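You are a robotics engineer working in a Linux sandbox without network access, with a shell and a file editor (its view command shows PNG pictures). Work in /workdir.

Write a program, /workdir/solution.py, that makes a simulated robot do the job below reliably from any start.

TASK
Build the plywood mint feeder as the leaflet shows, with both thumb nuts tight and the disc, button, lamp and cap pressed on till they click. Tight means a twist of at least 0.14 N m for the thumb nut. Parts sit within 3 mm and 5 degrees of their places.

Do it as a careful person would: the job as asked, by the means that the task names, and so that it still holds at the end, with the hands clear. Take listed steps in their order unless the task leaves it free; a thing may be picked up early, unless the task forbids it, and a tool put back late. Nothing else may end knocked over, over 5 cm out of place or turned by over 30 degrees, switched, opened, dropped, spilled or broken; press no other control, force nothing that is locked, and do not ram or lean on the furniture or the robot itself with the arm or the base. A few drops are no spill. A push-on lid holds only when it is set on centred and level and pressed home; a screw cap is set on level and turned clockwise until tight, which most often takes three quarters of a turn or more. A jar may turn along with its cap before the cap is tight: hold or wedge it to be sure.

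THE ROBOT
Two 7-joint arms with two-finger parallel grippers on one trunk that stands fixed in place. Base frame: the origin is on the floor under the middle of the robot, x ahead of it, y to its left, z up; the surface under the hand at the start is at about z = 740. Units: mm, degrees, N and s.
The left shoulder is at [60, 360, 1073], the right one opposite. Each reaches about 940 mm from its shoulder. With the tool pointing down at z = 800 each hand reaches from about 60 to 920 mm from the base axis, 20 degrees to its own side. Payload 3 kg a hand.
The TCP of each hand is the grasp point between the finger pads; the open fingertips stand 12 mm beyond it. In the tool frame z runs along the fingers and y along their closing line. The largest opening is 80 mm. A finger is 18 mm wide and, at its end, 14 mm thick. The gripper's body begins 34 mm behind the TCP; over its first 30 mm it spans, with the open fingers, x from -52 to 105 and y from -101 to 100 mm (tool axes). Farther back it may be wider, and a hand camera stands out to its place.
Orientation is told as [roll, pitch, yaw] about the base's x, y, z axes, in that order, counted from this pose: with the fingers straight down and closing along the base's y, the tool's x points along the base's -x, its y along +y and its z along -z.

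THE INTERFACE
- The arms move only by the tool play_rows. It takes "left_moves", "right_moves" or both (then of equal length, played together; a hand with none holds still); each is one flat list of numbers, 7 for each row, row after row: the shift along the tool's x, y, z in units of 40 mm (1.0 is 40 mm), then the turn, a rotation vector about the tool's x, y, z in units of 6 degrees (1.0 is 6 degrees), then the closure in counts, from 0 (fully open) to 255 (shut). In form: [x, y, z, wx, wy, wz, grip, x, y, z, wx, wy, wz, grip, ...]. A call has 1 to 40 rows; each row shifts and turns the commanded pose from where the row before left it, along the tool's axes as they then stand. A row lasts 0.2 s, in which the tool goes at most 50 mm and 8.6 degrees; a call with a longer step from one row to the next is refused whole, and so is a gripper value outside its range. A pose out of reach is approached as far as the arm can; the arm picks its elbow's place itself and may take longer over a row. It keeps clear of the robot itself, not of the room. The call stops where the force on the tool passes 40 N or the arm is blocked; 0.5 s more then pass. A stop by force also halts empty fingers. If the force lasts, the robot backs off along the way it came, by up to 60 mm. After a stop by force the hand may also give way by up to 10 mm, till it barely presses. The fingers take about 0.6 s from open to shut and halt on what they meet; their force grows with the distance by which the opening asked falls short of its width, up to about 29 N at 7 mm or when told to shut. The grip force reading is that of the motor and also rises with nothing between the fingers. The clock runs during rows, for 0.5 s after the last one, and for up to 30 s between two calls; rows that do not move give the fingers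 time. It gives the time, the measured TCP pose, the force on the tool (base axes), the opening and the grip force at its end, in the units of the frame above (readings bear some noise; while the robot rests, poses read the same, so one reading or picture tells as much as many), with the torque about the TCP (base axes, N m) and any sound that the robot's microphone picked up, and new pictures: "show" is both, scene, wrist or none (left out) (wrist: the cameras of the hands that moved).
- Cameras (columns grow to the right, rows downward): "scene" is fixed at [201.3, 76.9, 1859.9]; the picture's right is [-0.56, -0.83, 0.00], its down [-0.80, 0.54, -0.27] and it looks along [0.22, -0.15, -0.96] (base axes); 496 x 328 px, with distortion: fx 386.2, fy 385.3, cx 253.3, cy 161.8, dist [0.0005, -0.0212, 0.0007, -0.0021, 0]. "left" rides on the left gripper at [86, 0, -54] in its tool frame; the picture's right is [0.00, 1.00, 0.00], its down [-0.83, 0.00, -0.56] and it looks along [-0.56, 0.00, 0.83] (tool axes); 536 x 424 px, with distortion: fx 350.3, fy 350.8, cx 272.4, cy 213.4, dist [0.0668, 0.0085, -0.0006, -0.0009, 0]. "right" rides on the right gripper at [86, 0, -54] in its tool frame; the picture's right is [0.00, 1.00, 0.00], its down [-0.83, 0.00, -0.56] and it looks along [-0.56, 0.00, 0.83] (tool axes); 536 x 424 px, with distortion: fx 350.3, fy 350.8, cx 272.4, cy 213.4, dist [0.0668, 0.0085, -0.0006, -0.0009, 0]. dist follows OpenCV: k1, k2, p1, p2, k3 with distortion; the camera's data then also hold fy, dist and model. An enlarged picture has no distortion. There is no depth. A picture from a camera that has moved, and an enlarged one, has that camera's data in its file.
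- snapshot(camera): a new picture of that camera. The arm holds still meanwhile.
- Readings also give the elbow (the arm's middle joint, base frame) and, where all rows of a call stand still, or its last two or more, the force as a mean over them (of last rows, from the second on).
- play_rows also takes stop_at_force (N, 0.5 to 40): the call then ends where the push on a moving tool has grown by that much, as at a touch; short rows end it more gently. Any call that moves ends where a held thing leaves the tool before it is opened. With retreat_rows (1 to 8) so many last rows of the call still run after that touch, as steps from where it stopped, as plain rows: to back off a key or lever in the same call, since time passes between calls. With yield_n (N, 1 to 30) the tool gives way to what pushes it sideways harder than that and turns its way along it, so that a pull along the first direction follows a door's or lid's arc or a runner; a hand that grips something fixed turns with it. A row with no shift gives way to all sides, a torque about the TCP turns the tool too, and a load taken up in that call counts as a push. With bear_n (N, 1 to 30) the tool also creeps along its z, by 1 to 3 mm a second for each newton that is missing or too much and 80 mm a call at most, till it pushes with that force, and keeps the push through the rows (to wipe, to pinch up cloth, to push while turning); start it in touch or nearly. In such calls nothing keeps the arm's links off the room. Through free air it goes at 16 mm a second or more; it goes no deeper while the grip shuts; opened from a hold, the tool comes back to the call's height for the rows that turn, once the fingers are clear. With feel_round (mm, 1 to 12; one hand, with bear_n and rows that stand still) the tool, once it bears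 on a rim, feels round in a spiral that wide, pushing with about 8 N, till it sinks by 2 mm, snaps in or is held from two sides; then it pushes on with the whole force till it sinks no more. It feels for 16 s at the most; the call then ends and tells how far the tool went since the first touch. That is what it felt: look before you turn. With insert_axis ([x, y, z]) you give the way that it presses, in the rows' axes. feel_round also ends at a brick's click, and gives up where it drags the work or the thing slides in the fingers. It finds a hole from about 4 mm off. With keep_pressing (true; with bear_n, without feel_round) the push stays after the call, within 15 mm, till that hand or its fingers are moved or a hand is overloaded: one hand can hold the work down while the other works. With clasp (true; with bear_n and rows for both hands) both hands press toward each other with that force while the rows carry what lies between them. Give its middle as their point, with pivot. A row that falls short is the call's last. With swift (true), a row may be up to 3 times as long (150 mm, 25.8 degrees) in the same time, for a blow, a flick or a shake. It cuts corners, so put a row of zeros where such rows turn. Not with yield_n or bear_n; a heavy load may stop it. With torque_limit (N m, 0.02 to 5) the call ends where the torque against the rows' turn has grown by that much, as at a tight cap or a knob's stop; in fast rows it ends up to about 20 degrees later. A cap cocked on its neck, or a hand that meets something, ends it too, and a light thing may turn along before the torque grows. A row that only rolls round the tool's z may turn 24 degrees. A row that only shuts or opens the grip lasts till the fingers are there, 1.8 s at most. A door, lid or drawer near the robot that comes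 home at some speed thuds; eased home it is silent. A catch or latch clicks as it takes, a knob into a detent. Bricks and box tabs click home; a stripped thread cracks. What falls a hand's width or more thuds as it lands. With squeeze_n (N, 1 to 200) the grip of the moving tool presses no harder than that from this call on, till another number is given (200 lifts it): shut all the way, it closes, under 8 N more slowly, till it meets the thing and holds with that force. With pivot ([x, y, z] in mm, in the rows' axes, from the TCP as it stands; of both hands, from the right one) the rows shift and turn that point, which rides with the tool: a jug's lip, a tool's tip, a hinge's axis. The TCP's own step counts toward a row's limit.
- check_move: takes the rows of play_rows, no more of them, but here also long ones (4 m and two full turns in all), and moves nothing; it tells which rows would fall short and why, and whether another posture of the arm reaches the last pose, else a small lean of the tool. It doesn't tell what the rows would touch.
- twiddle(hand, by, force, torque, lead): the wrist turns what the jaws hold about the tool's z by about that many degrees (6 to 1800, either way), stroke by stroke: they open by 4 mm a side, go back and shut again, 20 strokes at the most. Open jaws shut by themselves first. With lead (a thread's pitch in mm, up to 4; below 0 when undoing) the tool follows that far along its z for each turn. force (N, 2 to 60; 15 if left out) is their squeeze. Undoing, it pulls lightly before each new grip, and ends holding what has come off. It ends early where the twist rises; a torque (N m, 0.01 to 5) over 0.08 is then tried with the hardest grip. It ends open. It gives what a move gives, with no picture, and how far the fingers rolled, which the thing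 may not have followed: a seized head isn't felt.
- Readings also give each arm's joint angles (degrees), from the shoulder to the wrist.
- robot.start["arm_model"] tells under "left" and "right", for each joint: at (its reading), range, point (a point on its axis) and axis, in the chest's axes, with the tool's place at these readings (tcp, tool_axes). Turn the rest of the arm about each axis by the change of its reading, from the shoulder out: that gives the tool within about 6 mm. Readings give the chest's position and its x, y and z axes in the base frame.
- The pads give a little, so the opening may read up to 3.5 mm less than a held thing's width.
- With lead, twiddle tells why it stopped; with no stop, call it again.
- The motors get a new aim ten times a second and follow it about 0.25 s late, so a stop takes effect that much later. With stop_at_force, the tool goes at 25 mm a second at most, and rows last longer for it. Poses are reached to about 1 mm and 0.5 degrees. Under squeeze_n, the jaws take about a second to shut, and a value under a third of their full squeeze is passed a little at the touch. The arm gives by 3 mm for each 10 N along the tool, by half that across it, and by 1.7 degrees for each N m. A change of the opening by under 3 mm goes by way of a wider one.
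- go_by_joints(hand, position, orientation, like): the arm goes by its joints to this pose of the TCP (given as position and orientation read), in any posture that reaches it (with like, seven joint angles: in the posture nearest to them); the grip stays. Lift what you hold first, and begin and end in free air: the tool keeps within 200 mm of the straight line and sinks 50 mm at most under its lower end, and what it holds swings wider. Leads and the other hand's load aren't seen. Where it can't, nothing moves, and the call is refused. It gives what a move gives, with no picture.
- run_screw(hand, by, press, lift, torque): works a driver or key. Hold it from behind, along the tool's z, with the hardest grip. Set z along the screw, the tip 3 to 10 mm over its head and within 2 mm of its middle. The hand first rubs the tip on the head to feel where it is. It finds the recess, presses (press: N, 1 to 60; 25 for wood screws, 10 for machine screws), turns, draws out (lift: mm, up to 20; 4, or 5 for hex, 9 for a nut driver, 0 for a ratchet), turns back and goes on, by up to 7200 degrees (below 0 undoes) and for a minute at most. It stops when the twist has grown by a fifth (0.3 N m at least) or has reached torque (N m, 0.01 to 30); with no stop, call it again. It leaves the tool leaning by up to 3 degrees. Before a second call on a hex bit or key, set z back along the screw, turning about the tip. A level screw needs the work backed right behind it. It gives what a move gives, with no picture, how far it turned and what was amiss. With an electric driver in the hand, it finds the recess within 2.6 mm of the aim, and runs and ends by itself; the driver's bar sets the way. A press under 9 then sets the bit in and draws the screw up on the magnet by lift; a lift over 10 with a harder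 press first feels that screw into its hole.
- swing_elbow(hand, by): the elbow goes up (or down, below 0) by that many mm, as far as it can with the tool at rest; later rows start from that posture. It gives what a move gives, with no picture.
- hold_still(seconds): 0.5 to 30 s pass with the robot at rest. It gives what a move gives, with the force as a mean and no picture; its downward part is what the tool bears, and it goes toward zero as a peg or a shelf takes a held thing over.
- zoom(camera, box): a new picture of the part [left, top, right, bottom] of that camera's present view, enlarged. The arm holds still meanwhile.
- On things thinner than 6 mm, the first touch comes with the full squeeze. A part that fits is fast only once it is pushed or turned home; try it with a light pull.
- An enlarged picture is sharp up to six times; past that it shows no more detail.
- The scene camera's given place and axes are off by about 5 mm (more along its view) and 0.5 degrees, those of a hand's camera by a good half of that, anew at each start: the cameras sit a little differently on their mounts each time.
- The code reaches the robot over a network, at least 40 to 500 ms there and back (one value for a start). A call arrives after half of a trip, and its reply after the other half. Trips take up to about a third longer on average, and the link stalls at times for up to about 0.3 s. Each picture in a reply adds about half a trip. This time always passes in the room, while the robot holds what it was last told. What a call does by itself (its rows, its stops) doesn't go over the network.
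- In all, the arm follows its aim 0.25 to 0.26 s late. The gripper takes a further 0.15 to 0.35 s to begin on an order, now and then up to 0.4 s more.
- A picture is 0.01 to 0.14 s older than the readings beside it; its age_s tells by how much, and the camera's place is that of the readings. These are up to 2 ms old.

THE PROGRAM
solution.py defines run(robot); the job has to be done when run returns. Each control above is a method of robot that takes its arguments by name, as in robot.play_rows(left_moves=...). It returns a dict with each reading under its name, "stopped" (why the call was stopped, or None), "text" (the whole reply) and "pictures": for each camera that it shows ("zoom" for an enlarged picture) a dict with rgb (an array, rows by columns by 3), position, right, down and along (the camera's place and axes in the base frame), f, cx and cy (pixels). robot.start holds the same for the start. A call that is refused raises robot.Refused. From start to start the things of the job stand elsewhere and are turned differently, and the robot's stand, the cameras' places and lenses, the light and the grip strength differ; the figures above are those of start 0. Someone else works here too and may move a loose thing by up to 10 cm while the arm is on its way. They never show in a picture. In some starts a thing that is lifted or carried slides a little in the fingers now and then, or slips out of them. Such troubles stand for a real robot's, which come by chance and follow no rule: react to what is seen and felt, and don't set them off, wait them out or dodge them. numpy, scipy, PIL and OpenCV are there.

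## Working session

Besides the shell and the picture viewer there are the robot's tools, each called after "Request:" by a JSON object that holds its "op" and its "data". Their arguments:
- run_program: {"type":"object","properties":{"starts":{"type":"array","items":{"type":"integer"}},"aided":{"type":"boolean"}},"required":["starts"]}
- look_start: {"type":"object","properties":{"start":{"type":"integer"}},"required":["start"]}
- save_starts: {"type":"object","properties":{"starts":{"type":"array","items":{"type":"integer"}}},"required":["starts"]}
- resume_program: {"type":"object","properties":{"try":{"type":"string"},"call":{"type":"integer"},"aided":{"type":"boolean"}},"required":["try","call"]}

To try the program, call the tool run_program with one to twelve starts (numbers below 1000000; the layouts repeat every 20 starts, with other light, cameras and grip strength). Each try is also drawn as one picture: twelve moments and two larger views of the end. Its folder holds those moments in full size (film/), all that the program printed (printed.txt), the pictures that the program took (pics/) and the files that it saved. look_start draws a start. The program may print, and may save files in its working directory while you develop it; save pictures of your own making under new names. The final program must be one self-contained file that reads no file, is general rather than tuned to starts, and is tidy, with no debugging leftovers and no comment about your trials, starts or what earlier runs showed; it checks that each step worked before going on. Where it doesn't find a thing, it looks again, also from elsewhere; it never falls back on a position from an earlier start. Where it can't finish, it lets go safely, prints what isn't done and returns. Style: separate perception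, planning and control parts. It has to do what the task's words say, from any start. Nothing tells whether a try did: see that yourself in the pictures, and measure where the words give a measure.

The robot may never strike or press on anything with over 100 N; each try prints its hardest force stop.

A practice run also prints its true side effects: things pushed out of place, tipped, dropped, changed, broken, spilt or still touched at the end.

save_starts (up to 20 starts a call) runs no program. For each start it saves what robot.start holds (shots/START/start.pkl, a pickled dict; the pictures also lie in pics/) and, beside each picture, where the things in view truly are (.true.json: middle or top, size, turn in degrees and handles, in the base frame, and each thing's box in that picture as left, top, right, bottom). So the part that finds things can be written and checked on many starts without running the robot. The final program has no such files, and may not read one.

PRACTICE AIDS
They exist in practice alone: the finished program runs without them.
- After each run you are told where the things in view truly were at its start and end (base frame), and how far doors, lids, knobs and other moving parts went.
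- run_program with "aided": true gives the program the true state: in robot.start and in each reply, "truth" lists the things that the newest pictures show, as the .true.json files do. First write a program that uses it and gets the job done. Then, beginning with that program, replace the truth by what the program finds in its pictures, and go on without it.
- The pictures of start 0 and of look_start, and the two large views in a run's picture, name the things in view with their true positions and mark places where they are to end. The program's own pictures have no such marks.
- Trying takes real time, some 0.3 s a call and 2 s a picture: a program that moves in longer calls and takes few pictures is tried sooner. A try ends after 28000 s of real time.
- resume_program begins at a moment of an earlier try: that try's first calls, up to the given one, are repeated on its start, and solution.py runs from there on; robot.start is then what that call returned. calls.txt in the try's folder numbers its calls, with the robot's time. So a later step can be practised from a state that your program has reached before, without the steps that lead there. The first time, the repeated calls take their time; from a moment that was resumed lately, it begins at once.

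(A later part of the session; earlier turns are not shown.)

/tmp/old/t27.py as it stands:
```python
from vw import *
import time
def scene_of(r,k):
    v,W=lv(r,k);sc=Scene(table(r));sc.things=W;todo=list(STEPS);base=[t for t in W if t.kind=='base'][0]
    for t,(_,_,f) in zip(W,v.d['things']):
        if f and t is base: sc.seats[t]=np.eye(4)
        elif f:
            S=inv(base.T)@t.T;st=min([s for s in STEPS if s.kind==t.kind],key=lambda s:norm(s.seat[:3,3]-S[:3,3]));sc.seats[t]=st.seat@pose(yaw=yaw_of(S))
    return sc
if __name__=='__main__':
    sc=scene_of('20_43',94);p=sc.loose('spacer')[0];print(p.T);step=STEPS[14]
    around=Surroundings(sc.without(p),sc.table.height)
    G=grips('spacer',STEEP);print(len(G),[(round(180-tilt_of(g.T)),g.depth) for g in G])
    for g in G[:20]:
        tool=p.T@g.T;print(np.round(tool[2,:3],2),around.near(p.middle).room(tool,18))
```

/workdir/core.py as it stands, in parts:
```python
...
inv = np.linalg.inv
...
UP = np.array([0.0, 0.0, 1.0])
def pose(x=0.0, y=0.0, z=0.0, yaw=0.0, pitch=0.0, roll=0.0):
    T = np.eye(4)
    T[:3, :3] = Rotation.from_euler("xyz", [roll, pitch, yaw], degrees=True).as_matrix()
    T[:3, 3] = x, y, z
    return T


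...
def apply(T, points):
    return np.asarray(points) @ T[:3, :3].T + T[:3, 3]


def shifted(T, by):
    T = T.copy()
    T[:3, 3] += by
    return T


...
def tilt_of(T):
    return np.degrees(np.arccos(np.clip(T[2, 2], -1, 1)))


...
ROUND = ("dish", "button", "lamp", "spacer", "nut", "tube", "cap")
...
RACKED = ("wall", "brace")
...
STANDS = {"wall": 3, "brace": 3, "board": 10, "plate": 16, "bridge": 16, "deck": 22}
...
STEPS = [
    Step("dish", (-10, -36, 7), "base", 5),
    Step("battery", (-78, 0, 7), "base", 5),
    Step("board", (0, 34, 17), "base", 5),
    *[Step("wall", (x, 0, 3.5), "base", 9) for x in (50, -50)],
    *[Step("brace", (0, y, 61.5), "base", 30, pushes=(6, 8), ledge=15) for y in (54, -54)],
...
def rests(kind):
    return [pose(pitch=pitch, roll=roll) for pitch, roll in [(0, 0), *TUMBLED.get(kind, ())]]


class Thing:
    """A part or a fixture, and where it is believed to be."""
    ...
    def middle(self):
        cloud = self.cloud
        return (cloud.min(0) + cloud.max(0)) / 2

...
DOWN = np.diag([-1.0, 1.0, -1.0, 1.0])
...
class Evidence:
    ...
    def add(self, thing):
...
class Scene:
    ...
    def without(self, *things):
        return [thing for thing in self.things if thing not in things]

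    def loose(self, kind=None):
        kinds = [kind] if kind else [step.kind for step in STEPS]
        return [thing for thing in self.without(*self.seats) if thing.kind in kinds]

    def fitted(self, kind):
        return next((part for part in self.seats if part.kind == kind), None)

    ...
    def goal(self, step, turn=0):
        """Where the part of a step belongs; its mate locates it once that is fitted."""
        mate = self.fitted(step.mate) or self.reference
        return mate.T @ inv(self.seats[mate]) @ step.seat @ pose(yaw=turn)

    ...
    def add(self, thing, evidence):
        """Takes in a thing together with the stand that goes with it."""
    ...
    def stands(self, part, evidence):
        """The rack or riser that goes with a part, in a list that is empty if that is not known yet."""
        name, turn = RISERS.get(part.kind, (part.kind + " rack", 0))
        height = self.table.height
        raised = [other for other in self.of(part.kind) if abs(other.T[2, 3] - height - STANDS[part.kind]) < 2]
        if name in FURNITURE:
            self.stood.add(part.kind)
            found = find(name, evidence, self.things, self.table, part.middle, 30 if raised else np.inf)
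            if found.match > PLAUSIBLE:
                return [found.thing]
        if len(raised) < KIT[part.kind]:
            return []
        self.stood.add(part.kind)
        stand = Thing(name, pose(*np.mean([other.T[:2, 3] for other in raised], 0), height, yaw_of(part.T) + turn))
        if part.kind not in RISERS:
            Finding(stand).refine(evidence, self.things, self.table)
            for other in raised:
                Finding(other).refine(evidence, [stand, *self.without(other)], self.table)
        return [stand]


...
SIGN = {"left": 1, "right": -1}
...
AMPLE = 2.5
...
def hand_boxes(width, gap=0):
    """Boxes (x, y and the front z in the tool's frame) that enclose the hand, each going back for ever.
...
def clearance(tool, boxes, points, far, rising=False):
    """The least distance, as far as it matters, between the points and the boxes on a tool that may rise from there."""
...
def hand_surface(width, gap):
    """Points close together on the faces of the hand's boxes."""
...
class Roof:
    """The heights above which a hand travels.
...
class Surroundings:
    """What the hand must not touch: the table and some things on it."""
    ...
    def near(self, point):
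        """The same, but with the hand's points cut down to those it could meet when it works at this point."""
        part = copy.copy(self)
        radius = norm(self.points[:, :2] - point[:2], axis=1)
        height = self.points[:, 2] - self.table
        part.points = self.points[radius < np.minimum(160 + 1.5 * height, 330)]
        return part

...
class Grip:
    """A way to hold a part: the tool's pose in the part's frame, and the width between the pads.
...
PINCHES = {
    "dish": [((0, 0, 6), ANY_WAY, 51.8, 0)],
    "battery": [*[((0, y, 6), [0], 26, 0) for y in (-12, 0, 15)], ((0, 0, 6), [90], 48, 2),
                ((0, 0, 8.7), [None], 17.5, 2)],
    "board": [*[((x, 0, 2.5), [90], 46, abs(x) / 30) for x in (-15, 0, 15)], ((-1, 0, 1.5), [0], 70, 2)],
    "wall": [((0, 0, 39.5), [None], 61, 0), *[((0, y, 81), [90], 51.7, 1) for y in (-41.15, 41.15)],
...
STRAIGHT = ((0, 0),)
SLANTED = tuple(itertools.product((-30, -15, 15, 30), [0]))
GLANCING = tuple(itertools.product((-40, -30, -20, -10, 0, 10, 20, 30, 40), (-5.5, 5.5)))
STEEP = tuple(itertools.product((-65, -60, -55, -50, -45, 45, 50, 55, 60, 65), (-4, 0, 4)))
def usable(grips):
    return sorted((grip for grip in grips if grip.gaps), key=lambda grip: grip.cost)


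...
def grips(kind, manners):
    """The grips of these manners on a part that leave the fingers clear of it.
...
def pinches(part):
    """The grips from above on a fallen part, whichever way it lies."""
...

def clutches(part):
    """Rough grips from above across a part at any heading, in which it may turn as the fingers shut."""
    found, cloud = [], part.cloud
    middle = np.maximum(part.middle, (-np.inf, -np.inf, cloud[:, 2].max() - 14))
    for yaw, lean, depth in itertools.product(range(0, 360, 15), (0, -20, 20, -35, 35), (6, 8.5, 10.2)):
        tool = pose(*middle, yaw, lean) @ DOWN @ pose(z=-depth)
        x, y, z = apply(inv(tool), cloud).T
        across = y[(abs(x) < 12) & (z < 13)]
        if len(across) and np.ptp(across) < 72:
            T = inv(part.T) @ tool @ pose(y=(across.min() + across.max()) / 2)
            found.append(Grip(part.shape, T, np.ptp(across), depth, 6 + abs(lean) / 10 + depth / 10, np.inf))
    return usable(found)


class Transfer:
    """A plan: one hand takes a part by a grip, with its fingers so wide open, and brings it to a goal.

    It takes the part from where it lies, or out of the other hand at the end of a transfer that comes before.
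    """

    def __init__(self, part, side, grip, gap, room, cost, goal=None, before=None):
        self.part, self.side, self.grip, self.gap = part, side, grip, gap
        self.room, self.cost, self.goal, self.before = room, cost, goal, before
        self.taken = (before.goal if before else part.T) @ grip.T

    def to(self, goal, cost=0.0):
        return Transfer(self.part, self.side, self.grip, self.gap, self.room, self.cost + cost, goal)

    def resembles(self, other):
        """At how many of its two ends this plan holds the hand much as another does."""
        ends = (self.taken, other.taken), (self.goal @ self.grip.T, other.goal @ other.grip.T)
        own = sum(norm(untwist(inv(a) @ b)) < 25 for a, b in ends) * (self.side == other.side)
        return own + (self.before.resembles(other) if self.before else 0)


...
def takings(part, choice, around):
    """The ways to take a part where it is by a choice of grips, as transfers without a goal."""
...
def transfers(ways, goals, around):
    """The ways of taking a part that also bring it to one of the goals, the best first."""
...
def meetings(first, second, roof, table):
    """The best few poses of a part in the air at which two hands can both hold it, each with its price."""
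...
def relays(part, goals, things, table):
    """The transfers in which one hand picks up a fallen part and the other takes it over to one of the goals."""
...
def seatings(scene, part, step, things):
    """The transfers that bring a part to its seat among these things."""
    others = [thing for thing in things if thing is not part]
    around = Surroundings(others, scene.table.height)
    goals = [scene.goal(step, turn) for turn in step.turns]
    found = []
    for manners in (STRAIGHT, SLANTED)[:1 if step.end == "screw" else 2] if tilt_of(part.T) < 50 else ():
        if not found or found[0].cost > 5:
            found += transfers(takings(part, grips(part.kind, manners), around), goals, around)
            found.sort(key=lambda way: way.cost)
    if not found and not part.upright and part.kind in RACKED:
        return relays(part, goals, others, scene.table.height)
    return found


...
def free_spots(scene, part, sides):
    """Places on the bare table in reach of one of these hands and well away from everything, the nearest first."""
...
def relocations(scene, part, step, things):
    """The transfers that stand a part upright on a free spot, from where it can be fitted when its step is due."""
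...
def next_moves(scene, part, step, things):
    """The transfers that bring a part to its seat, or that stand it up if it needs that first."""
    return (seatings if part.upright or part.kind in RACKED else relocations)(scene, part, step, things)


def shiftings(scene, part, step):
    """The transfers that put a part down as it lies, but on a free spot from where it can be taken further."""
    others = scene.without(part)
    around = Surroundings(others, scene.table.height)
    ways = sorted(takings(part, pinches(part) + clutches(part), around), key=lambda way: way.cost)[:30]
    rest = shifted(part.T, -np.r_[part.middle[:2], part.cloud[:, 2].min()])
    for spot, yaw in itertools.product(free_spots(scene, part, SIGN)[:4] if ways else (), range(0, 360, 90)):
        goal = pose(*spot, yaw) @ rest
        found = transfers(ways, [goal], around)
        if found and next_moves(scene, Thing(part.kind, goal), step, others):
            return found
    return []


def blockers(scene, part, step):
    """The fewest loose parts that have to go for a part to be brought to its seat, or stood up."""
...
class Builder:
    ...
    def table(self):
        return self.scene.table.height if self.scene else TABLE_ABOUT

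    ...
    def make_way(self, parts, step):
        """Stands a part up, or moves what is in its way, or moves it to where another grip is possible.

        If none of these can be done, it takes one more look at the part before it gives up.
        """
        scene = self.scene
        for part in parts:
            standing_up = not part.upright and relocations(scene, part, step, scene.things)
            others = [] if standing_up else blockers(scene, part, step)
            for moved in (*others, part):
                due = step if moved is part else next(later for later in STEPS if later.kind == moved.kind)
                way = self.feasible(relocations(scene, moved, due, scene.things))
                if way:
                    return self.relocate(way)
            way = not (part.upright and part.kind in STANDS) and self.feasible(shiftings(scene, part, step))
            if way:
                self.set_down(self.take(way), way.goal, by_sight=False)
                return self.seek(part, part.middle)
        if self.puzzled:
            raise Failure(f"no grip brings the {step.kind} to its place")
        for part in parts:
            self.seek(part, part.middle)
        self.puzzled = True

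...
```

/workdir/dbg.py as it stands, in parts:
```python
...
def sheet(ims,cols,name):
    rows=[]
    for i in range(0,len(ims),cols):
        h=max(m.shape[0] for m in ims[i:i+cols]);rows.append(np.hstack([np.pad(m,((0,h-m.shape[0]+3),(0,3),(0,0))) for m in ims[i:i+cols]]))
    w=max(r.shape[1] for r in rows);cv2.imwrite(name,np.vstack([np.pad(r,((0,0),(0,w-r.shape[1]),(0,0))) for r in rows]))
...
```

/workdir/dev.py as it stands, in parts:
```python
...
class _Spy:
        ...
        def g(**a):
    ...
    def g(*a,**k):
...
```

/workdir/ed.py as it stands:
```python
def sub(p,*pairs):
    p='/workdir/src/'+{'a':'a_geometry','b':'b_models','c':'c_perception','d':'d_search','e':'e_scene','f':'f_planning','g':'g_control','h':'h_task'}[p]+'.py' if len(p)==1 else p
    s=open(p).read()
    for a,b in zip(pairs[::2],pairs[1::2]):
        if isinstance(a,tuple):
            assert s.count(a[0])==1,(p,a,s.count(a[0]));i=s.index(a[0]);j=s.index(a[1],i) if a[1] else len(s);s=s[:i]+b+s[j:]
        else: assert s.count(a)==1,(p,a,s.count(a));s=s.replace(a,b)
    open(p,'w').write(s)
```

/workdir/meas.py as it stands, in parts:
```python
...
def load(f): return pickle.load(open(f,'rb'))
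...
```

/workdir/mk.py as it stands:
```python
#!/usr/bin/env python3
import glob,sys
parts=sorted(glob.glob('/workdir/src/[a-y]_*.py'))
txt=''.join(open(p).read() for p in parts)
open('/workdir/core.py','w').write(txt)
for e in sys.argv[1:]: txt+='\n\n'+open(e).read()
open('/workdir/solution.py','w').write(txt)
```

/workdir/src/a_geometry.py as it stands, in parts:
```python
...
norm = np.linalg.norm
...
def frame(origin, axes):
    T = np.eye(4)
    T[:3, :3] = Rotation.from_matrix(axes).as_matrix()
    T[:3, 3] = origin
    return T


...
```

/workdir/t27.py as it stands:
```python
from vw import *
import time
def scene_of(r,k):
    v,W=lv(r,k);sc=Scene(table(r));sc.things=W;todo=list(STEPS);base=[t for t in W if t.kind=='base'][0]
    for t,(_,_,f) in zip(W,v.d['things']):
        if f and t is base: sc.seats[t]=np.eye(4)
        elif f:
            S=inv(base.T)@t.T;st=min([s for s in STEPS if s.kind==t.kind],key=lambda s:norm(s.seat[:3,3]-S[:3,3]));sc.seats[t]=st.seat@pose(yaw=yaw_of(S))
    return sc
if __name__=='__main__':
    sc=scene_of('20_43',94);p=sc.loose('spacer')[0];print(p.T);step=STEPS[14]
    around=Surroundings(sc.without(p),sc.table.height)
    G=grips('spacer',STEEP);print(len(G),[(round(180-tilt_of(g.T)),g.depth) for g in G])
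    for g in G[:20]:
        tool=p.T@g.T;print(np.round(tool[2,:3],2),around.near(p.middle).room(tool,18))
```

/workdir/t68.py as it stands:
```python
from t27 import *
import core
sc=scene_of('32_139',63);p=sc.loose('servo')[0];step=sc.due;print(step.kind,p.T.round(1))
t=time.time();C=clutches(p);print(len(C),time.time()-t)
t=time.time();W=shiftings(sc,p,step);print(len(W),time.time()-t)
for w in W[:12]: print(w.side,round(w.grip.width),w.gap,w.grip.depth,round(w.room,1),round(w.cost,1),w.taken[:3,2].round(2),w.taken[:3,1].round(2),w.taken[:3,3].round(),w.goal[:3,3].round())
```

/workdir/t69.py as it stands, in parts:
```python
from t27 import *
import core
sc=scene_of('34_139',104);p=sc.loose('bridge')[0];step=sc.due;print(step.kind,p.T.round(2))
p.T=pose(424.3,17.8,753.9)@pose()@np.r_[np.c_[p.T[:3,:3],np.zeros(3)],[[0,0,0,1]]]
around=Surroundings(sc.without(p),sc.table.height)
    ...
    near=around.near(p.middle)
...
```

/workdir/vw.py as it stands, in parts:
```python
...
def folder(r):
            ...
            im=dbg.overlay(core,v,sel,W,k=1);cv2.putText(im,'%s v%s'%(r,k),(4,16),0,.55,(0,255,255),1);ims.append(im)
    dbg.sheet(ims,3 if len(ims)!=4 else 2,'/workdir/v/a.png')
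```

```bash
cd /workdir && cat stress.py | head -40; echo ----; grep -h -B2 -A40 'has left the' runs/03[024]_start*/log.txt runs/02[5-9]_start*/log.txt 2>/dev/null | grep -E 'has left|= locate.*True' | cut -c1-220 | sed 's/^ *//' | sed -E 's/= locate\(([a-z]+).*-> True/   found \1/' | grep -v '! seat\|! hover\|! grasp\|! set_down\|! relocate\|! make_way\|! insert' | head -90
```

```text
# ---- practice only: let a part go in the air to exercise the recovery ----
import random,re
_S=int(re.search(r'start(\d+)',os.getcwd()).group(1)) if re.search(r'start(\d+)',os.getcwd()) else 0
_rnd=random.Random(_S)
_PLAN=list(_DROPS.get(_S,[]))
_grasp0=Hand.grasp
def _grasp(h,part,grip):
    _grasp0(h,part,grip)
    if part.kind in _PLAN and part.upright: _PLAN.remove(part.kind);h.doom=_rnd.choice([0,1,2,3,4,6,8,11])
Hand.grasp=_grasp
_send0=Hand.send
def _send(h,rows,**o):
    if getattr(h,'doom',None) is not None and h.load and not o:
        k=min(h.doom,max(len(rows)-1,0));h.doom=None
        c=int(np.clip(round(255*(1-(h.load.width+8)/80)),0,255))
        rows=[list(r) for r in rows[:k+4]];rows+=[[0.]*6+[255] for _ in range(k+4-len(rows))]
        for r in rows[k:]: r[6]=c
        rows+=[[0.]*6+[255]]
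        _log('FORCED DROP',h.load.part.kind,'row',k)
    return _send0(h,rows,**o)
Hand.send=_send
_carry0=Builder.carry_out
def _carry(b,step):
    try: _carry0(b,step)
    except Failure as f:
        _log('FAILED',f);print('FAILED',f)
        for kind in [k for k in dict.fromkeys(_PLAN) if k not in RACKED]:
            try:
                for h in b.hands.values(): b.let_go(h)
                st=next(s for s in STEPS if s.kind==kind);sc=b.scene
                way=b.feasible(sorted([w for p in sc.loose(kind) for w in seatings(sc,p,st,sc.things)],key=lambda w:w.cost))
                if not way: continue
                try: b.hover(b.take(way),way.goal,st.entry)
                except Setback as s: print('test',kind,s)
                for h in b.hands.values(): b.let_go(h)
                for p in sc.loose(kind):
                    if not p.upright: b.make_way([p],st)
            except (Setback,Failure) as s: _log('TEST FAILED',kind,s);print('TEST FAILED',kind,s)
        raise
Builder.carry_out=_carry
----
! attempt Setback the spacer has left the right hand
   found spacer (404.2 -412.5 746.4 y-63.8 t90.0)  cpu1.3
! attempt Setback the tube has left the right hand
   found tube (565.7 -234.2 740.0 y-52.3 t0.0)  cpu2.9
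! attempt Setback the wall has left the left hand
   found wall (464.4 322.4 753.3 y-88.6 t71.7)  cpu3.5
! attempt Setback the spacer has left the right hand
   found spacer (552.7 -498.1 740.0 y3.9 t0.0)  cpu1.2
! take Setback the nut has left the right hand
! attempt Setback the nut has left the right hand
   found nut (492.7 -223.4 740.0 y164.0 t0.0)  cpu2.4
! attempt Setback the dish has left the left hand
   found dish (423.9 -45.8 747.1 y-86.4 t0.0)  cpu2.0
! take Setback the board has left the left hand
! attempt Setback the board has left the left hand
   found board (560.7 307.1 740.0 y133.2 t0.0)  cpu2.5
! attempt Setback the servo has left the right hand
   found servo (628.1 -23.7 749.8 y-54.4 t90.0)  cpu4.2
! attempt Setback the board has left the left hand
   found board (555.7 12.4 762.2 y-90.1 t0.4)  cpu2.7
! attempt Setback the bridge has left the right hand
   found bridge (533.9 -79.6 747.3 y-171.0 t14.9)  cpu3.8
! attempt Setback the battery has left the left hand
   found battery (513.7 6.6 749.0 y-90.7 t9.1)  cpu1.9
! attempt Setback the cap has left the right hand
   found cap (594.3 -254.0 740.0 y-19.7 t0.0)  cpu3.2
! attempt Setback the dish has left the left hand
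   found dish (496.5 32.8 746.8 y-93.7 t0.0)  cpu2.2
! take Setback the plate has left the left hand
! attempt Setback the plate has left the left hand
   found plate (510.4 354.6 756.0 y90.2 t0.0)  cpu1.8
! attempt Setback the bridge has left the right hand
   found bridge (424.3 18.0 754.0 y10.7 t19.6)  cpu3.8
   found bridge (424.3 17.8 753.9 y10.7 t19.5)  cpu4.2
! attempt Setback the dish has left the left hand
   found dish (505.2 41.6 751.8 y-95.9 t0.2)  cpu2.3
   found wall (370.6 124.8 743.0 y-89.8 t0.0) belief-truth [ 0.56 -0.16 -0.  ] yaw 0.2 cpu8.0
   found nut (525.6 -583.5 740.0 y76.3 t0.0)  cpu6.4
   found nut (410.0 -616.6 740.0 y46.4 t0.0)  cpu6.1
   found spacer (455.5 -371.7 740.0 y-177.6 t0.0) belief-truth [0.49 0.35 0.5 ] yaw -73.6 cpu3.2
   found board (463.2 -99.0 762.5 y-95.5 t0.2) belief-truth [ 0.24 -0.88 -0.56] yaw 0.5 cpu20.3
   found brace (316.1 198.6 751.9 y-90.4 t0.2) belief-truth [ 0.11 -0.42 -0.1 ] yaw -0.4 cpu4.1
   found brace (466.0 313.1 741.0 y89.8 t0.3) belief-truth [-0.03 -0.02  1.03] yaw -0.2 cpu2.0
! attempt Setback the spacer has left the right hand
   found spacer (471.7 -357.7 740.0 y98.6 t0.0) belief-truth [0.67 0.26 0.5 ] yaw -16.4 cpu1.5
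! take Setback the wall has left the left hand
! attempt Setback the wall has left the left hand
   found wall (422.3 175.2 743.0 y-89.9 t0.0) belief-truth [ 0.32  0.19 -0.  ] yaw 0.1 cpu2.4
! attempt Setback the spacer has left the right hand
   found spacer (504.5 -211.5 740.0 y-171.0 t0.0) belief-truth [0.47 0.49 0.5 ] yaw -73.0 cpu1.4
! attempt Setback the nut has left the right hand
   found nut (653.3 -160.0 740.0 y-76.2 t0.0)  cpu2.3
! attempt Setback the nut has left the right hand
   found nut (455.7 -116.0 740.0 y54.8 t0.0)  cpu2.4
! attempt Setback the board has left the left hand
   found board (655.4 214.6 747.8 y-116.8 t10.6) belief-truth [ 0.36  0.5  -0.87] yaw 0.2 cpu3.3
! attempt Setback the brace has left the left hand
   found brace (501.7 393.8 752.3 y-93.6 t0.8) belief-truth [0.85 0.72 0.31] yaw -0.6 cpu1.8
! attempt Setback the servo has left the right hand
```

```bash
cd /workdir && cat > t70.py <<'EOF'
# offline: can the planner go on from random falls near the feeder?
from t27 import *
import core,pickle,re
from scipy.spatial import cKDTree
def worlds(r):
    out={}
    for f in sorted(glob.glob(folder(r)+'/v*.pkl'))[23:]:
        k=int(f[-7:-4]);d=dbg.load(f);n=sum(x[2] for x in d['things'])
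        if len(d['things'])>=28: out[n]=k
    return out
def falls(sc,p,rng,n):
    others=sc.without(p);pts=np.vstack([t.cloud for t in others]);tree=cKDTree(pts);base=sc.fitted('base');H=sc.table.height
    k=0
    while k<n:
        R=rests(p.kind);R=R[rng.integers(len(R))] if p.kind not in RACKED else R[-1]
        T=pose(yaw=rng.uniform(0,360))@R;c=apply(T,p.shape);T=shifted(T,-np.r_[(c.min(0)+c.max(0))[:2]/2,c[:,2].min()])
        xy=apply(base.T,np.r_[rng.uniform(-1,1,2)*[105+75,75+75],0]);T=shifted(T,np.r_[xy[:2],H]);c=apply(T,p.shape)
        loc=apply(inv(base.T),xy)
        if abs(loc[0])<105 and abs(loc[1])<75:
            if not sc.fitted('deck') or rng.random()<.7: continue
            # drop from above
            t2=cKDTree(pts[:,:2]);z=max(pts[i,2].max() for i in t2.query_ball_point(c[::7,:2],2.5) if i)
            sup=pts[pts[:,2]>z-1];hit=cKDTree(sup[:,:2]).query(xy[:2])[0]
            if hit>3: continue
            T=shifted(T,(z-H)*UP);where='top'
        else:
            if tree.query(c[c[:,2]>H+1])[0].min()<3: continue
            where='side'
        k+=1;yield T,where,loc
def solve(sc,p,step):
    if seatings(sc,p,step,sc.things): return 'seat'
    up=not p.upright and relocations(sc,p,step,sc.things)
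    if up: return 'standup'
    for m in blockers(sc,p,step):
        if relocations(sc,m,next(s for s in STEPS if s.kind==m.kind),sc.things): return 'blocker'
    if p.upright and relocations(sc,p,step,sc.things): return 'reloc'
    if not (p.upright and p.kind in RACKED) and shiftings(sc,p,step): return 'shift'
    return 'NONE'
if __name__=='__main__':
    r=sys.argv[1];n=int(sys.argv[2]);kinds=sys.argv[3:];seen=set()
    for cnt,k in worlds(r).items():
        sc=scene_of(r,k);step=sc.due
        if not step or step.kind in seen or kinds and step.kind not in kinds or step.kind in('dish','deck'): continue
        seen.add(step.kind);p=sc.loose(step.kind)[0];rng=np.random.default_rng(cnt);res=collections.Counter();bad=[];t=time.time()
        for T,where,loc in falls(sc,p,rng,n):
            p.T=T;s=solve(sc,p,step);res[s]+=1
            if s=='NONE': bad.append((where,*loc[:2].round().tolist(),round(tilt_of(T))))
        print(step.kind,dict(res),'%.0fs'%(time.time()-t),bad,flush=True)
EOF
(timeout 560 python3 t70.py 34_147 14 > o1.txt 2>&1 &) ; timeout 560 python3 t70.py 34_153 14 > o2.txt 2>&1; sleep 5; cat o1.txt; echo; cat o2.txt
```

```text
battery {'standup': 9, 'seat': 4, 'shift': 1} 205s []
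board {'seat': 10, 'NONE': 3, 'blocker': 1} 4s [('side', 152.0, -88.0, 0), ('side', 157.0, -112.0, 0), ('side', 159.0, -114.0, 0)]
wall {'NONE': 14} 28s [('side', 4.0, 143.0, 90), ('side', 141.0, -142.0, 90), ('side', -63.0, 142.0, 90), ('side', -54.0, 144.0, 90), ('side', 134.0, -149.0, 90), ('side', 123.0, -141.0, 90), ('side', 131.0, -149.0, 90), ('side', -55.0, 142.0, 90), ('side', -7.0, 141.0, 90), ('side', 141.0, -146.0, 90), ('side', 10.0, 142.0, 90), ('side', 121.0, -143.0, 90), ('side', 11.0, 137.0, 90), ('side', -46.0, 144.0, 90)]
brace {'seat': 9, 'NONE': 5} 56s [('side', 121.0, -132.0, 90), ('side', -135.0, 26.0, 90), ('side', -33.0, -105.0, 90), ('side', -25.0, 102.0, 90), ('side', 141.0, -98.0, 90)]
plate {'seat': 9, 'reloc': 3, 'NONE': 1, 'shift': 1} 4s [('side', 170.0, -146.0, 0)]
servo {'standup': 5, 'reloc': 3, 'shift': 4, 'seat': 1, 'blocker': 1} 66s []
button {'seat': 6, 'NONE': 1, 'standup': 7} 33s [('side', 4.0, 95.0, 85)]
lamp {'NONE': 3, 'seat': 3, 'blocker': 1, 'standup': 4, 'shift': 3} 45s [('side', -112.0, -96.0, 85), ('side', -87.0, -94.0, 85), ('side', -9.0, 90.0, 85)]
disc {'NONE': 7, 'seat': 7} 17s [('side', 36.0, 140.0, 163), ('top', -78.0, 63.0, 163), ('side', 155.0, 149.0, 163), ('top', -70.0, 64.0, 163), ('side', -170.0, 57.0, 163), ('side', -57.0, 137.0, 163), ('top', -92.0, 43.0, 163)]
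```

```bash
cd /workdir && cat o1.txt | tail -6; cat o2.txt; cat > t71.py <<'EOF'
from t70 import *
r=sys.argv[1];kind=sys.argv[2];n=int(sys.argv[3])
for cnt,k in worlds(r).items():
    sc=scene_of(r,k);step=sc.due
    if step.kind!=kind: continue
    p=sc.loose(kind)[0];rng=np.random.default_rng(cnt);ims=[]
    for T,where,loc in falls(sc,p,rng,n):
        p.T=T;around=Surroundings(sc.without(p),sc.table.height);near=around.near(p.middle);o=[]
        for name,G in (('str',grips(kind,STRAIGHT)),('sla',grips(kind,SLANTED)),('gla',grips(kind,GLANCING)),('ste',grips(kind,STEEP)),('pin',pinches(p)),('clu',clutches(p))):
            o.append('%s %d/%d'%(name,len(list(takings(p,G,around))),len(G)))
        s=solve(sc,p,step) if len(sys.argv)>4 else ''
        print(len(ims),where,loc[:2].round(),round(tilt_of(T)),*o,s,flush=True)
        im=np.zeros((360,360,3),np.uint8)
        for t in sc.things:
            c=t.cloud;c=c[c[:,2].argsort()];q=np.int32((c[:,:2]-p.middle[:2])*.9+180);ok=((q>=0)&(q<359)).all(1)
            for (a,b),z in zip(q[ok],c[ok,2]): im[359-a-1:359-a+2,359-b-1:359-b+2]=(0,255,255) if t is p else min(255,60+2*(z-740))
        cv2.putText(im,'%d %s'%(len(ims),s),(4,16),0,.55,(0,255,0),1);ims.append(im)
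    dbg.sheet(ims,4,'/workdir/v/a.png');break
EOF
python3 t71.py 34_147 wall 8
```

```text
battery {'standup': 9, 'seat': 4, 'shift': 1} 205s []
board {'seat': 10, 'NONE': 3, 'blocker': 1} 4s [('side', 152.0, -88.0, 0), ('side', 157.0, -112.0, 0), ('side', 159.0, -114.0, 0)]
wall {'NONE': 14} 28s [('side', 4.0, 143.0, 90), ('side', 141.0, -142.0, 90), ('side', -63.0, 142.0, 90), ('side', -54.0, 144.0, 90), ('side', 134.0, -149.0, 90), ('side', 123.0, -141.0, 90), ('side', 131.0, -149.0, 90), ('side', -55.0, 142.0, 90), ('side', -7.0, 141.0, 90), ('side', 141.0, -146.0, 90), ('side', 10.0, 142.0, 90), ('side', 121.0, -143.0, 90), ('side', 11.0, 137.0, 90), ('side', -46.0, 144.0, 90)]
brace {'seat': 9, 'NONE': 5} 56s [('side', 121.0, -132.0, 90), ('side', -135.0, 26.0, 90), ('side', -33.0, -105.0, 90), ('side', -25.0, 102.0, 90), ('side', 141.0, -98.0, 90)]
plate {'seat': 9, 'reloc': 3, 'NONE': 1, 'shift': 1} 4s [('side', 170.0, -146.0, 0)]
servo {'standup': 5, 'reloc': 3, 'shift': 4, 'seat': 1, 'blocker': 1} 66s []
button {'seat': 6, 'NONE': 1, 'standup': 7} 33s [('side', 4.0, 95.0, 85)]
lamp {'NONE': 3, 'seat': 3, 'blocker': 1, 'standup': 4, 'shift': 3} 45s [('side', -112.0, -96.0, 85), ('side', -87.0, -94.0, 85), ('side', -9.0, 90.0, 85)]
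disc {'NONE': 7, 'seat': 7} 17s [('side', 36.0, 140.0, 163), ('top', -78.0, 63.0, 163), ('side', 155.0, 149.0, 163), ('top', -70.0, 64.0, 163), ('side', -170.0, 57.0, 163), ('side', -57.0, 137.0, 163), ('top', -92.0, 43.0, 163)]
0 side [ -7. 141.] 90 str 0/18 sla 0/48 gla 0/220 ste 0/180 pin 2/54 clu 0/18 
1 side [-36. 137.] 90 str 0/18 sla 0/48 gla 0/220 ste 0/180 pin 2/54 clu 0/18 
2 side [-28. 149.] 90 str 0/18 sla 0/48 gla 0/220 ste 0/180 pin 4/54 clu 0/2 
3 side [  60. -146.] 90 str 0/18 sla 0/48 gla 0/220 ste 0/180 pin 2/54 clu 0/18 
4 side [ 101. -135.] 90 str 0/18 sla 0/48 gla 0/220 ste 0/180 pin 4/54 clu 0/18 
5 side [-23. 144.] 90 str 0/18 sla 0/48 gla 0/220 ste 0/180 pin 3/54 clu 0/2 
6 side [-31. 131.] 90 str 0/18 sla 0/48 gla 0/220 ste 0/180 pin 2/54 clu 0/14 
7 side [-27. 134.] 90 str 0/18 sla 0/48 gla 0/220 ste 0/180 pin 2/54 clu 0/18 
```

View /workdir/v/a.png

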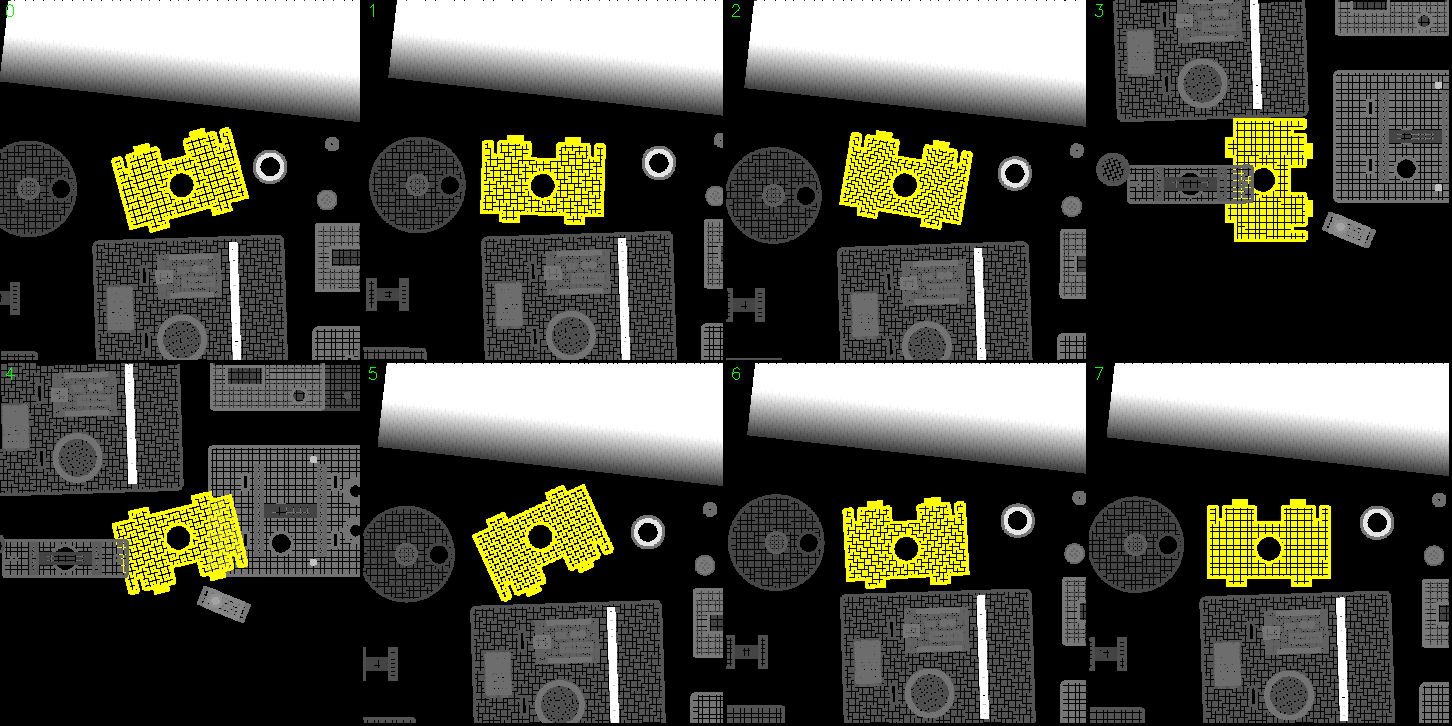

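```bash
cd /workdir && cat > t72.py <<'EOF'
from t70 import *
r=sys.argv[1];kind=sys.argv[2];n=int(sys.argv[3])
for cnt,k in worlds(r).items():
    sc=scene_of(r,k);step=sc.due
    if step.kind!=kind: continue
    p=sc.loose(kind)[0];rng=np.random.default_rng(cnt)
    print('due',step.kind,[t.kind for t in sc.seats])
    for T,where,loc in falls(sc,p,rng,n):
        p.T=T;others=sc.without(p);around=Surroundings(others,sc.table.height)
        firsts=sorted(takings(p,pinches(p),around),key=lambda w:w.cost)
        print(loc[:2].round(),[(w.side,round(w.grip.width),w.grip.T[:3,3].round().tolist(),round(w.room,1)) for w in firsts][:4])
        goals=[sc.goal(step,t) for t in step.turns]
        print('  relays',len(relays(p,goals,others,sc.table.height)),'spots',len(free_spots(sc,p,SIGN)))
        offered=[Transfer(p,side,g,gap,AMPLE,g.cost) for g in grips(kind,STRAIGHT)+grips(kind,SLANTED) for gap in [sorted(g.gaps)[len(g.gaps)//2]] for side in SIGN]
        S=transfers(offered,goals,around);print('  seconds',collections.Counter(w.side for w in S))
        roof=Roof(others,sc.table.height)
        for f in firsts[:3]:
            cloud=apply(f.grip.T,hand_surface(f.grip.width,f.grip.width+8))
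            rooms=[(clearance(s.grip.T,hand_boxes(s.grip.width,s.gap),cloud,12.),s) for s in S if s.side!=f.side]
            ok=[s for a,s in rooms if a>2];print('   first',f.side,'fits',len(ok),'meet',sum(bool(meetings(f,s,roof,sc.table.height)) for s in ok[:10]))
    break
EOF
python3 t72.py 34_147 wall 3; python3 t72.py 34_147 brace 8
```

```text
due wall ['base', 'board', 'dish', 'battery']
[ -7. 141.] [('left', 52, [-10.0, 41.0, 81.0], 8.0), ('right', 52, [-10.0, 41.0, 81.0], 8.0)]
  relays 0 spots 6
  seconds Counter()
   first left fits 0 meet 0
   first right fits 0 meet 0
[-36. 137.] [('left', 52, [-10.0, 41.0, 81.0], 8.0), ('right', 52, [-10.0, 41.0, 81.0], 8.0)]
  relays 0 spots 6
  seconds Counter()
   first left fits 0 meet 0
   first right fits 0 meet 0
[-28. 149.] [('left', 52, [-10.0, 41.0, 81.0], 8.0), ('right', 52, [-10.0, 41.0, 81.0], 8.0), ('left', 61, [-10.0, 0.0, 40.0], 1.0), ('right', 61, [-10.0, 0.0, 40.0], 1.0)]
  relays 0 spots 6
  seconds Counter()
   first left fits 0 meet 0
   first right fits 0 meet 0
   first left fits 0 meet 0
due brace ['base', 'wall', 'wall', 'board', 'dish', 'battery']
[-18. 146.] []
  relays 0 spots 7
  seconds Counter()
[ 14. 119.] []
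  relays 0 spots 7
  seconds Counter()
[-138.  -16.] []
  relays 0 spots 7
  seconds Counter()
[ -33. -105.] []
  relays 0 spots 7
  seconds Counter()
[-45. 136.] []
  relays 0 spots 7
  seconds Counter()
[ 64. 113.] []
  relays 0 spots 7
  seconds Counter()
[-25. 102.] []
  relays 0 spots 7
  seconds Counter()
[  95. -135.] []
  relays 0 spots 7
  seconds Counter()
```

```bash
cd /workdir && sed -i 's/p=sc.loose(step.kind)\[0\]/p=min(sc.loose(step.kind),key=lambda t:norm(t.middle-sc.goal(step)[:3,3]))/' t70.py && sed -i 's/p=sc.loose(kind)\[0\]/p=min(sc.loose(kind),key=lambda t:norm(t.middle-sc.goal(step)[:3,3]))/' t71.py t72.py && python3 t72.py 34_147 wall 3; python3 t71.py 34_147 brace 8
```

```text
due wall ['base', 'board', 'dish', 'battery']
[ -7. 141.] [('left', 61, [-10.0, 0.0, 40.0], 5.7), ('left', 52, [-10.0, 41.0, 81.0], 8.0), ('right', 52, [-10.0, 41.0, 81.0], 8.0)]
  relays 12 spots 6
  seconds Counter({'left': 126, 'right': 126})
   first left fits 22 meet 10
   first left fits 33 meet 10
   first right fits 33 meet 10
[-36. 137.] [('left', 61, [-10.0, 0.0, 40.0], 5.5), ('right', 61, [-10.0, 0.0, 40.0], 5.5), ('left', 52, [-10.0, 41.0, 81.0], 8.0), ('right', 52, [-10.0, 41.0, 81.0], 8.0)]
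  relays 16 spots 6
  seconds Counter({'left': 126, 'right': 126})
   first left fits 22 meet 10
   first right fits 18 meet 10
   first left fits 33 meet 10
[-28. 149.] [('left', 61, [-10.0, 0.0, 40.0], 8.0), ('right', 61, [-10.0, 0.0, 40.0], 8.0), ('left', 52, [-10.0, 41.0, 81.0], 8.0), ('right', 52, [-10.0, 41.0, 81.0], 8.0)]
  relays 16 spots 6
  seconds Counter({'left': 126, 'right': 126})
   first left fits 22 meet 10
   first right fits 18 meet 10
   first left fits 33 meet 10
0 side [-18. 146.] 90 str 0/18 sla 0/68 gla 0/296 ste 0/180 pin 5/72 clu 8/208 
1 side [ 14. 119.] 90 str 0/18 sla 0/68 gla 0/296 ste 0/180 pin 2/72 clu 4/180 
2 side [-138.  -16.] 90 str 0/18 sla 0/68 gla 0/296 ste 0/180 pin 0/72 clu 0/202 
3 side [ -33. -105.] 90 str 0/18 sla 0/68 gla 0/296 ste 0/180 pin 0/72 clu 0/180 
4 side [-45. 136.] 90 str 0/18 sla 0/68 gla 0/296 ste 0/180 pin 2/72 clu 10/180 
5 side [ 64. 113.] 90 str 0/18 sla 0/68 gla 0/296 ste 0/180 pin 2/72 clu 0/208 
6 side [-25. 102.] 90 str 0/18 sla 0/68 gla 0/296 ste 0/180 pin 0/72 clu 0/180 
7 side [  95. -135.] 90 str 0/18 sla 0/68 gla 0/296 ste 0/180 pin 0/72 clu 0/180 
```

```bash
cd /workdir && cat > e12.py <<'EOF'
from ed import sub
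sub('f',('def clutches(part):','class Transfer:'),'''def clutches(part):
    """Rough grips from above across a part at any heading, in which it may turn as the fingers shut."""
    found, cloud = [], part.cloud
    places = [part.middle] + [apply(part.T, middle) for middle, *_ in PINCHES.get(part.kind, ())]
    for k, place in enumerate(places):
        heights = cloud[norm((cloud - place)[:, :2], axis=1) < 20, 2]
        if not len(heights) or any(norm((place - other)[:2]) < 10 for other in places[:k]):
            continue
        tips = max(heights.min() + 1.3, (heights.min() + heights.max()) / 2 - 5, heights.max() - 18)
        for yaw, lean in itertools.product(range(0, 360, 15), range(-45, 46, 15)):
            tool = pose(*place[:2], tips, yaw, lean) @ DOWN
            tool = tool @ pose(9 * np.sign(tool[2, 0]) * bool(lean), 0, -12)
            x, y, z = apply(inv(tool), cloud).T
            across = y[(abs(x) < 12) & (z < 13)]
            if len(across) and np.ptp(across) < 72:
                T = inv(part.T) @ tool @ pose(y=(across.min() + across.max()) / 2)
                price = 6 + (abs(lean) + np.ptp(across) + norm((place - part.middle)[:2])) / 15
                found.append(Grip(part.shape, T, np.ptp(across), 10.2, price, np.inf))
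    return usable(found)


''',
('    ways = sorted(takings(part, pinches(part) + clutches(part)','    return []'),'''    choice = [grip for manners in (STRAIGHT, SLANTED, GLANCING, STEEP) for grip in grips(part.kind, manners)]
    ways = sorted(takings(part, choice + pinches(part) + clutches(part), around), key=lambda way: way.cost)[:30]
    rest = shifted(part.T, -np.r_[part.middle[:2], part.cloud[:, 2].min()])
    spots = free_spots(scene, part, SIGN)[:4] if ways else ()
    for drop, spot, yaw in itertools.product((0, 8), spots, range(0, 360, 90)):
        goal = pose(*spot, yaw) @ rest
        found = transfers(ways, [shifted(goal, drop * UP)], around)
        if found and next_moves(scene, Thing(part.kind, settled(part.kind, goal)), step, others):
            return found
''',
'''def shiftings(scene, part, step):''','''def settled(kind, T):
    """The pose in which a part comes to rest on the level if it is let go there at this pose."""
    rest = max(rests(kind), key=lambda rest: rest[2, :3] @ T[2, :3])
    if kind in ROUND and 50 < tilt_of(T) < 130:
        return T
    axes = Rotation.align_vectors([UP], [T[:3, :3] @ rest[2, :3]])[0].as_matrix() @ T[:3, :3]
    level = Thing(kind, frame(T[:3, 3], axes))
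    return shifted(level.T, (Thing(kind, T).cloud[:, 2].min() - level.cloud[:, 2].min()) * UP)


def shiftings(scene, part, step):''')
sub('h','part.kind in STANDS','part.kind in RACKED')
EOF
python3 e12.py && python3 mk.py dev.py && python3 t69.py && python3 t68.py && python3 t71.py 34_147 brace 8 s; sed -n 1,75p src/a_geometry.py
```

```text
bridge [[  0.93  -0.22   0.29 424.28]
 [  0.18   0.97   0.17  18.05]
 [ -0.32  -0.11   0.94 753.95]
 [  0.     0.     0.     1.  ]]
straight 30 0
   best room 0.0 0
slanted 112 0
   best room 0.0 0
glancing 330 1
   best room 7.163520812988281 1
steep 290 6
   best room 8.0 6
pinch 36 0
   best room 0.0 0
clutch 248 0
   best room 0.5547583103179932 0
2 0.6697506904602051
left 58 66 8.5 7.2 14.2 [ 0.53  0.03 -0.85] [ 0.22 -0.97  0.11] [416.  58. 763.] [600. 499. 753.]
left 58 66 6 4.7 14.3 [ 0.53  0.03 -0.85] [ 0.22 -0.97  0.11] [417.  58. 761.] [600. 499. 753.]
servo [[  0.6  -0.    0.8 628.1]
 [ -0.8   0.    0.6 -23.7]
 [ -0.   -1.   -0.  749.8]
 [  0.    0.    0.    1. ]]
336 0.19176268577575684
11 2.173892021179199
right 61 72.74725127367896 10.2 5.6 34.1 [-0.  0. -1.] [-0.5  -0.87  0.  ] [645.  -8. 757.] [ 675. -472.  750.]
right 61 72.77006161332498 10.2 4.4 34.6 [-0.  0. -1.] [-0.26 -0.97  0.  ] [644.  -9. 757.] [ 675. -472.  750.]
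right 55 66.96520184924455 10.2 8.0 34.9 [-0.25  0.07 -0.97] [-0.26 -0.97  0.  ] [638. -11. 759.] [ 675. -472.  750.]
right 59 70.68435296114177 10.2 5.2 35.0 [-0.22  0.13 -0.97] [-0.5  -0.87 -0.  ] [641.  -4. 759.] [ 675. -472.  750.]
right 60 71.50951228615668 10.2 2.6 35.6 [-0.  0. -1.] [-0.5  -0.87  0.  ] [642.  -6. 757.] [ 675. -472.  750.]
right 51 62.529151930039035 10.2 5.0 35.7 [-0.25  0.07 -0.97] [-0.26 -0.97  0.  ] [632.  -8. 759.] [ 675. -472.  750.]
right 52 57.32446515459543 10.2 4.4 35.8 [-0.22  0.13 -0.97] [-0.5  -0.87 -0.  ] [637.  -4. 759.] [ 675. -472.  750.]
right 54 66.43950642917656 10.2 5.5 36.0 [-0.26  0.   -0.97] [-0. -1.  0.] [638. -12. 759.] [ 675. -472.  750.]
right 54 66.43950645502602 10.2 1.3 37.4 [-0.  0. -1.] [-0. -1.  0.] [643. -12. 757.] [ 675. -472.  750.]
right 54 66.439506455026 10.2 1.4 37.7 [-0.26 -0.   -0.97] [ 0.  1. -0.] [629. -12. 759.] [ 675. -472.  750.]
right 54 66.439506455026 10.2 1.3 39.1 [-0.26  0.   -0.97] [-0. -1.  0.] [629. -12. 759.] [ 675. -472.  750.]
0 side [-18. 146.] 90 str 0/18 sla 0/68 gla 0/296 ste 0/180 pin 5/72 clu 83/494 seat
1 side [ 14. 119.] 90 str 0/18 sla 0/68 gla 0/296 ste 0/180 pin 2/72 clu 38/481 seat
2 side [-138.  -16.] 90 str 0/18 sla 0/68 gla 0/296 ste 0/180 pin 0/72 clu 5/494 shift
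3 side [ -33. -105.] 90 str 0/18 sla 0/68 gla 0/296 ste 0/180 pin 0/72 clu 0/478 NONE
4 side [-45. 136.] 90 str 0/18 sla 0/68 gla 0/296 ste 0/180 pin 2/72 clu 119/502 seat
5 side [ 64. 113.] 90 str 0/18 sla 0/68 gla 0/296 ste 0/180 pin 2/72 clu 10/494 seat
6 side [-25. 102.] 90 str 0/18 sla 0/68 gla 0/296 ste 0/180 pin 0/72 clu 0/504 NONE
7 side [  95. -135.] 90 str 0/18 sla 0/68 gla 0/296 ste 0/180 pin 0/72 clu 17/504 blocker
"""Builds the plywood mint feeder of the leaflet with a two-armed robot.

The file holds, in this order: geometry, models of the parts, perception, planning, control, and the job, which
ties them together.  Units are mm, degrees and N.  A pose is a 4 x 4 matrix.
"""
import collections
import contextlib
import copy
import functools
import itertools

import cv2
import numpy as np
from scipy.optimize import least_squares
from scipy.spatial import ConvexHull, cKDTree
from scipy.spatial.transform import Rotation

# ======================================================================================
# Geometry
# ======================================================================================

inv = np.linalg.inv
norm = np.linalg.norm
UP = np.array([0.0, 0.0, 1.0])


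def pose(x=0.0, y=0.0, z=0.0, yaw=0.0, pitch=0.0, roll=0.0):
    T = np.eye(4)
    T[:3, :3] = Rotation.from_euler("xyz", [roll, pitch, yaw], degrees=True).as_matrix()
    T[:3, 3] = x, y, z
    return T


def frame(origin, axes):
    T = np.eye(4)
    T[:3, :3] = Rotation.from_matrix(axes).as_matrix()
    T[:3, 3] = origin
    return T


def twist(v):
    """The pose made of a shift and a rotation vector."""
    T = np.eye(4)
    T[:3, :3] = Rotation.from_rotvec(v[3:6], degrees=True).as_matrix()
    T[:3, 3] = v[:3]
    return T


def untwist(T):
    return np.r_[T[:3, 3], Rotation.from_matrix(T[:3, :3]).as_rotvec(degrees=True)]


def apply(T, points):
    return np.asarray(points) @ T[:3, :3].T + T[:3, 3]


def shifted(T, by):
    T = T.copy()
    T[:3, 3] += by
    return T


def unit(v):
    return v / np.maximum(norm(v, axis=-1, keepdims=True), 1e-9)


def wrap(angle, period=360.0):
    return (angle + period / 2) % period - period / 2


def yaw_of(T):
    return np.degrees(np.arctan2(T[1, 0], T[0, 0]))


def tilt_of(T):
```

```bash
cd /workdir && K="board wall brace plate servo button lamp spacer bridge nut tube cap"; (timeout 570 python3 t70.py 34_147 12 $K > o1.txt 2>&1 &) ; timeout 570 python3 t70.py 34_153 12 $K > o2.txt 2>&1; sleep 3; cat o1.txt; echo; cat o2.txt
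```

```text
board {'seat': 10, 'blocker': 2} 2s []
wall {'seat': 12} 24s []
brace {'seat': 6, 'shift': 1, 'NONE': 3, 'blocker': 2} 25s [('side', -33.0, -105.0, 90), ('side', -25.0, 102.0, 90), ('side', 128.0, -69.0, 90)]
plate {'seat': 8, 'blocker': 4} 2s []
servo {'shift': 4, 'standup': 3, 'seat': 2, 'reloc': 2, 'blocker': 1} 25s []
button {'seat': 4, 'NONE': 1, 'standup': 7} 30s [('side', 4.0, 95.0, 85)]
lamp {'shift': 5, 'seat': 2, 'NONE': 2, 'standup': 3} 39s [('side', -87.0, -94.0, 85), ('side', -9.0, 90.0, 85)]
spacer {'blocker': 1, 'seat': 6, 'shift': 3, 'NONE': 2} 18s [('side', 124.0, -21.0, 90), ('side', 29.0, 149.0, 90)]
bridge {'seat': 11, 'shift': 1} 2s []
nut {'standup': 3, 'reloc': 2, 'seat': 3, 'shift': 2, 'NONE': 2} 27s [('side', 130.0, -45.0, 180), ('side', -17.0, 88.0, 180)]
tube {'seat': 6, 'standup': 5, 'shift': 1} 33s []
cap {'standup': 7, 'seat': 3, 'shift': 1, 'NONE': 1} 33s [('side', 44.0, -95.0, 180)]

board {'seat': 8, 'NONE': 3, 'blocker': 1} 4s [('side', 152.0, -88.0, 0), ('side', 157.0, -112.0, 0), ('side', 159.0, -114.0, 0)]
wall {'seat': 7, 'shift': 5} 74s []
brace {'seat': 8, 'shift': 2, 'NONE': 2} 45s [('side', -33.0, -105.0, 90), ('side', -25.0, 102.0, 90)]
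plate {'seat': 7, 'reloc': 3, 'shift': 2} 4s []
servo {'standup': 5, 'reloc': 1, 'shift': 4, 'seat': 1, 'blocker': 1} 64s []
button {'seat': 6, 'NONE': 1, 'standup': 5} 23s [('side', 4.0, 95.0, 85)]
lamp {'shift': 2, 'NONE': 2, 'seat': 3, 'blocker': 1, 'standup': 4} 36s [('side', -87.0, -94.0, 85), ('side', -9.0, 90.0, 85)]
spacer {'seat': 7, 'blocker': 1, 'NONE': 3, 'shift': 1} 15s [('side', 84.0, -93.0, 90), ('side', 29.0, 149.0, 90), ('side', 62.0, -105.0, 90)]
bridge {'seat': 10, 'NONE': 1, 'shift': 1} 2s [('side', -62.0, 149.0, 0)]
nut {'standup': 2, 'seat': 1, 'NONE': 3, 'reloc': 2, 'shift': 4} 58s [('side', -36.0, -89.0, 180), ('side', -68.0, -99.0, 90), ('side', -17.0, 88.0, 180)]
tube {'seat': 7, 'standup': 4, 'shift': 1} 40s []
cap {'standup': 4, 'reloc': 1, 'shift': 5, 'NONE': 1, 'seat': 1} 75s [('side', 44.0, -95.0, 180)]
```

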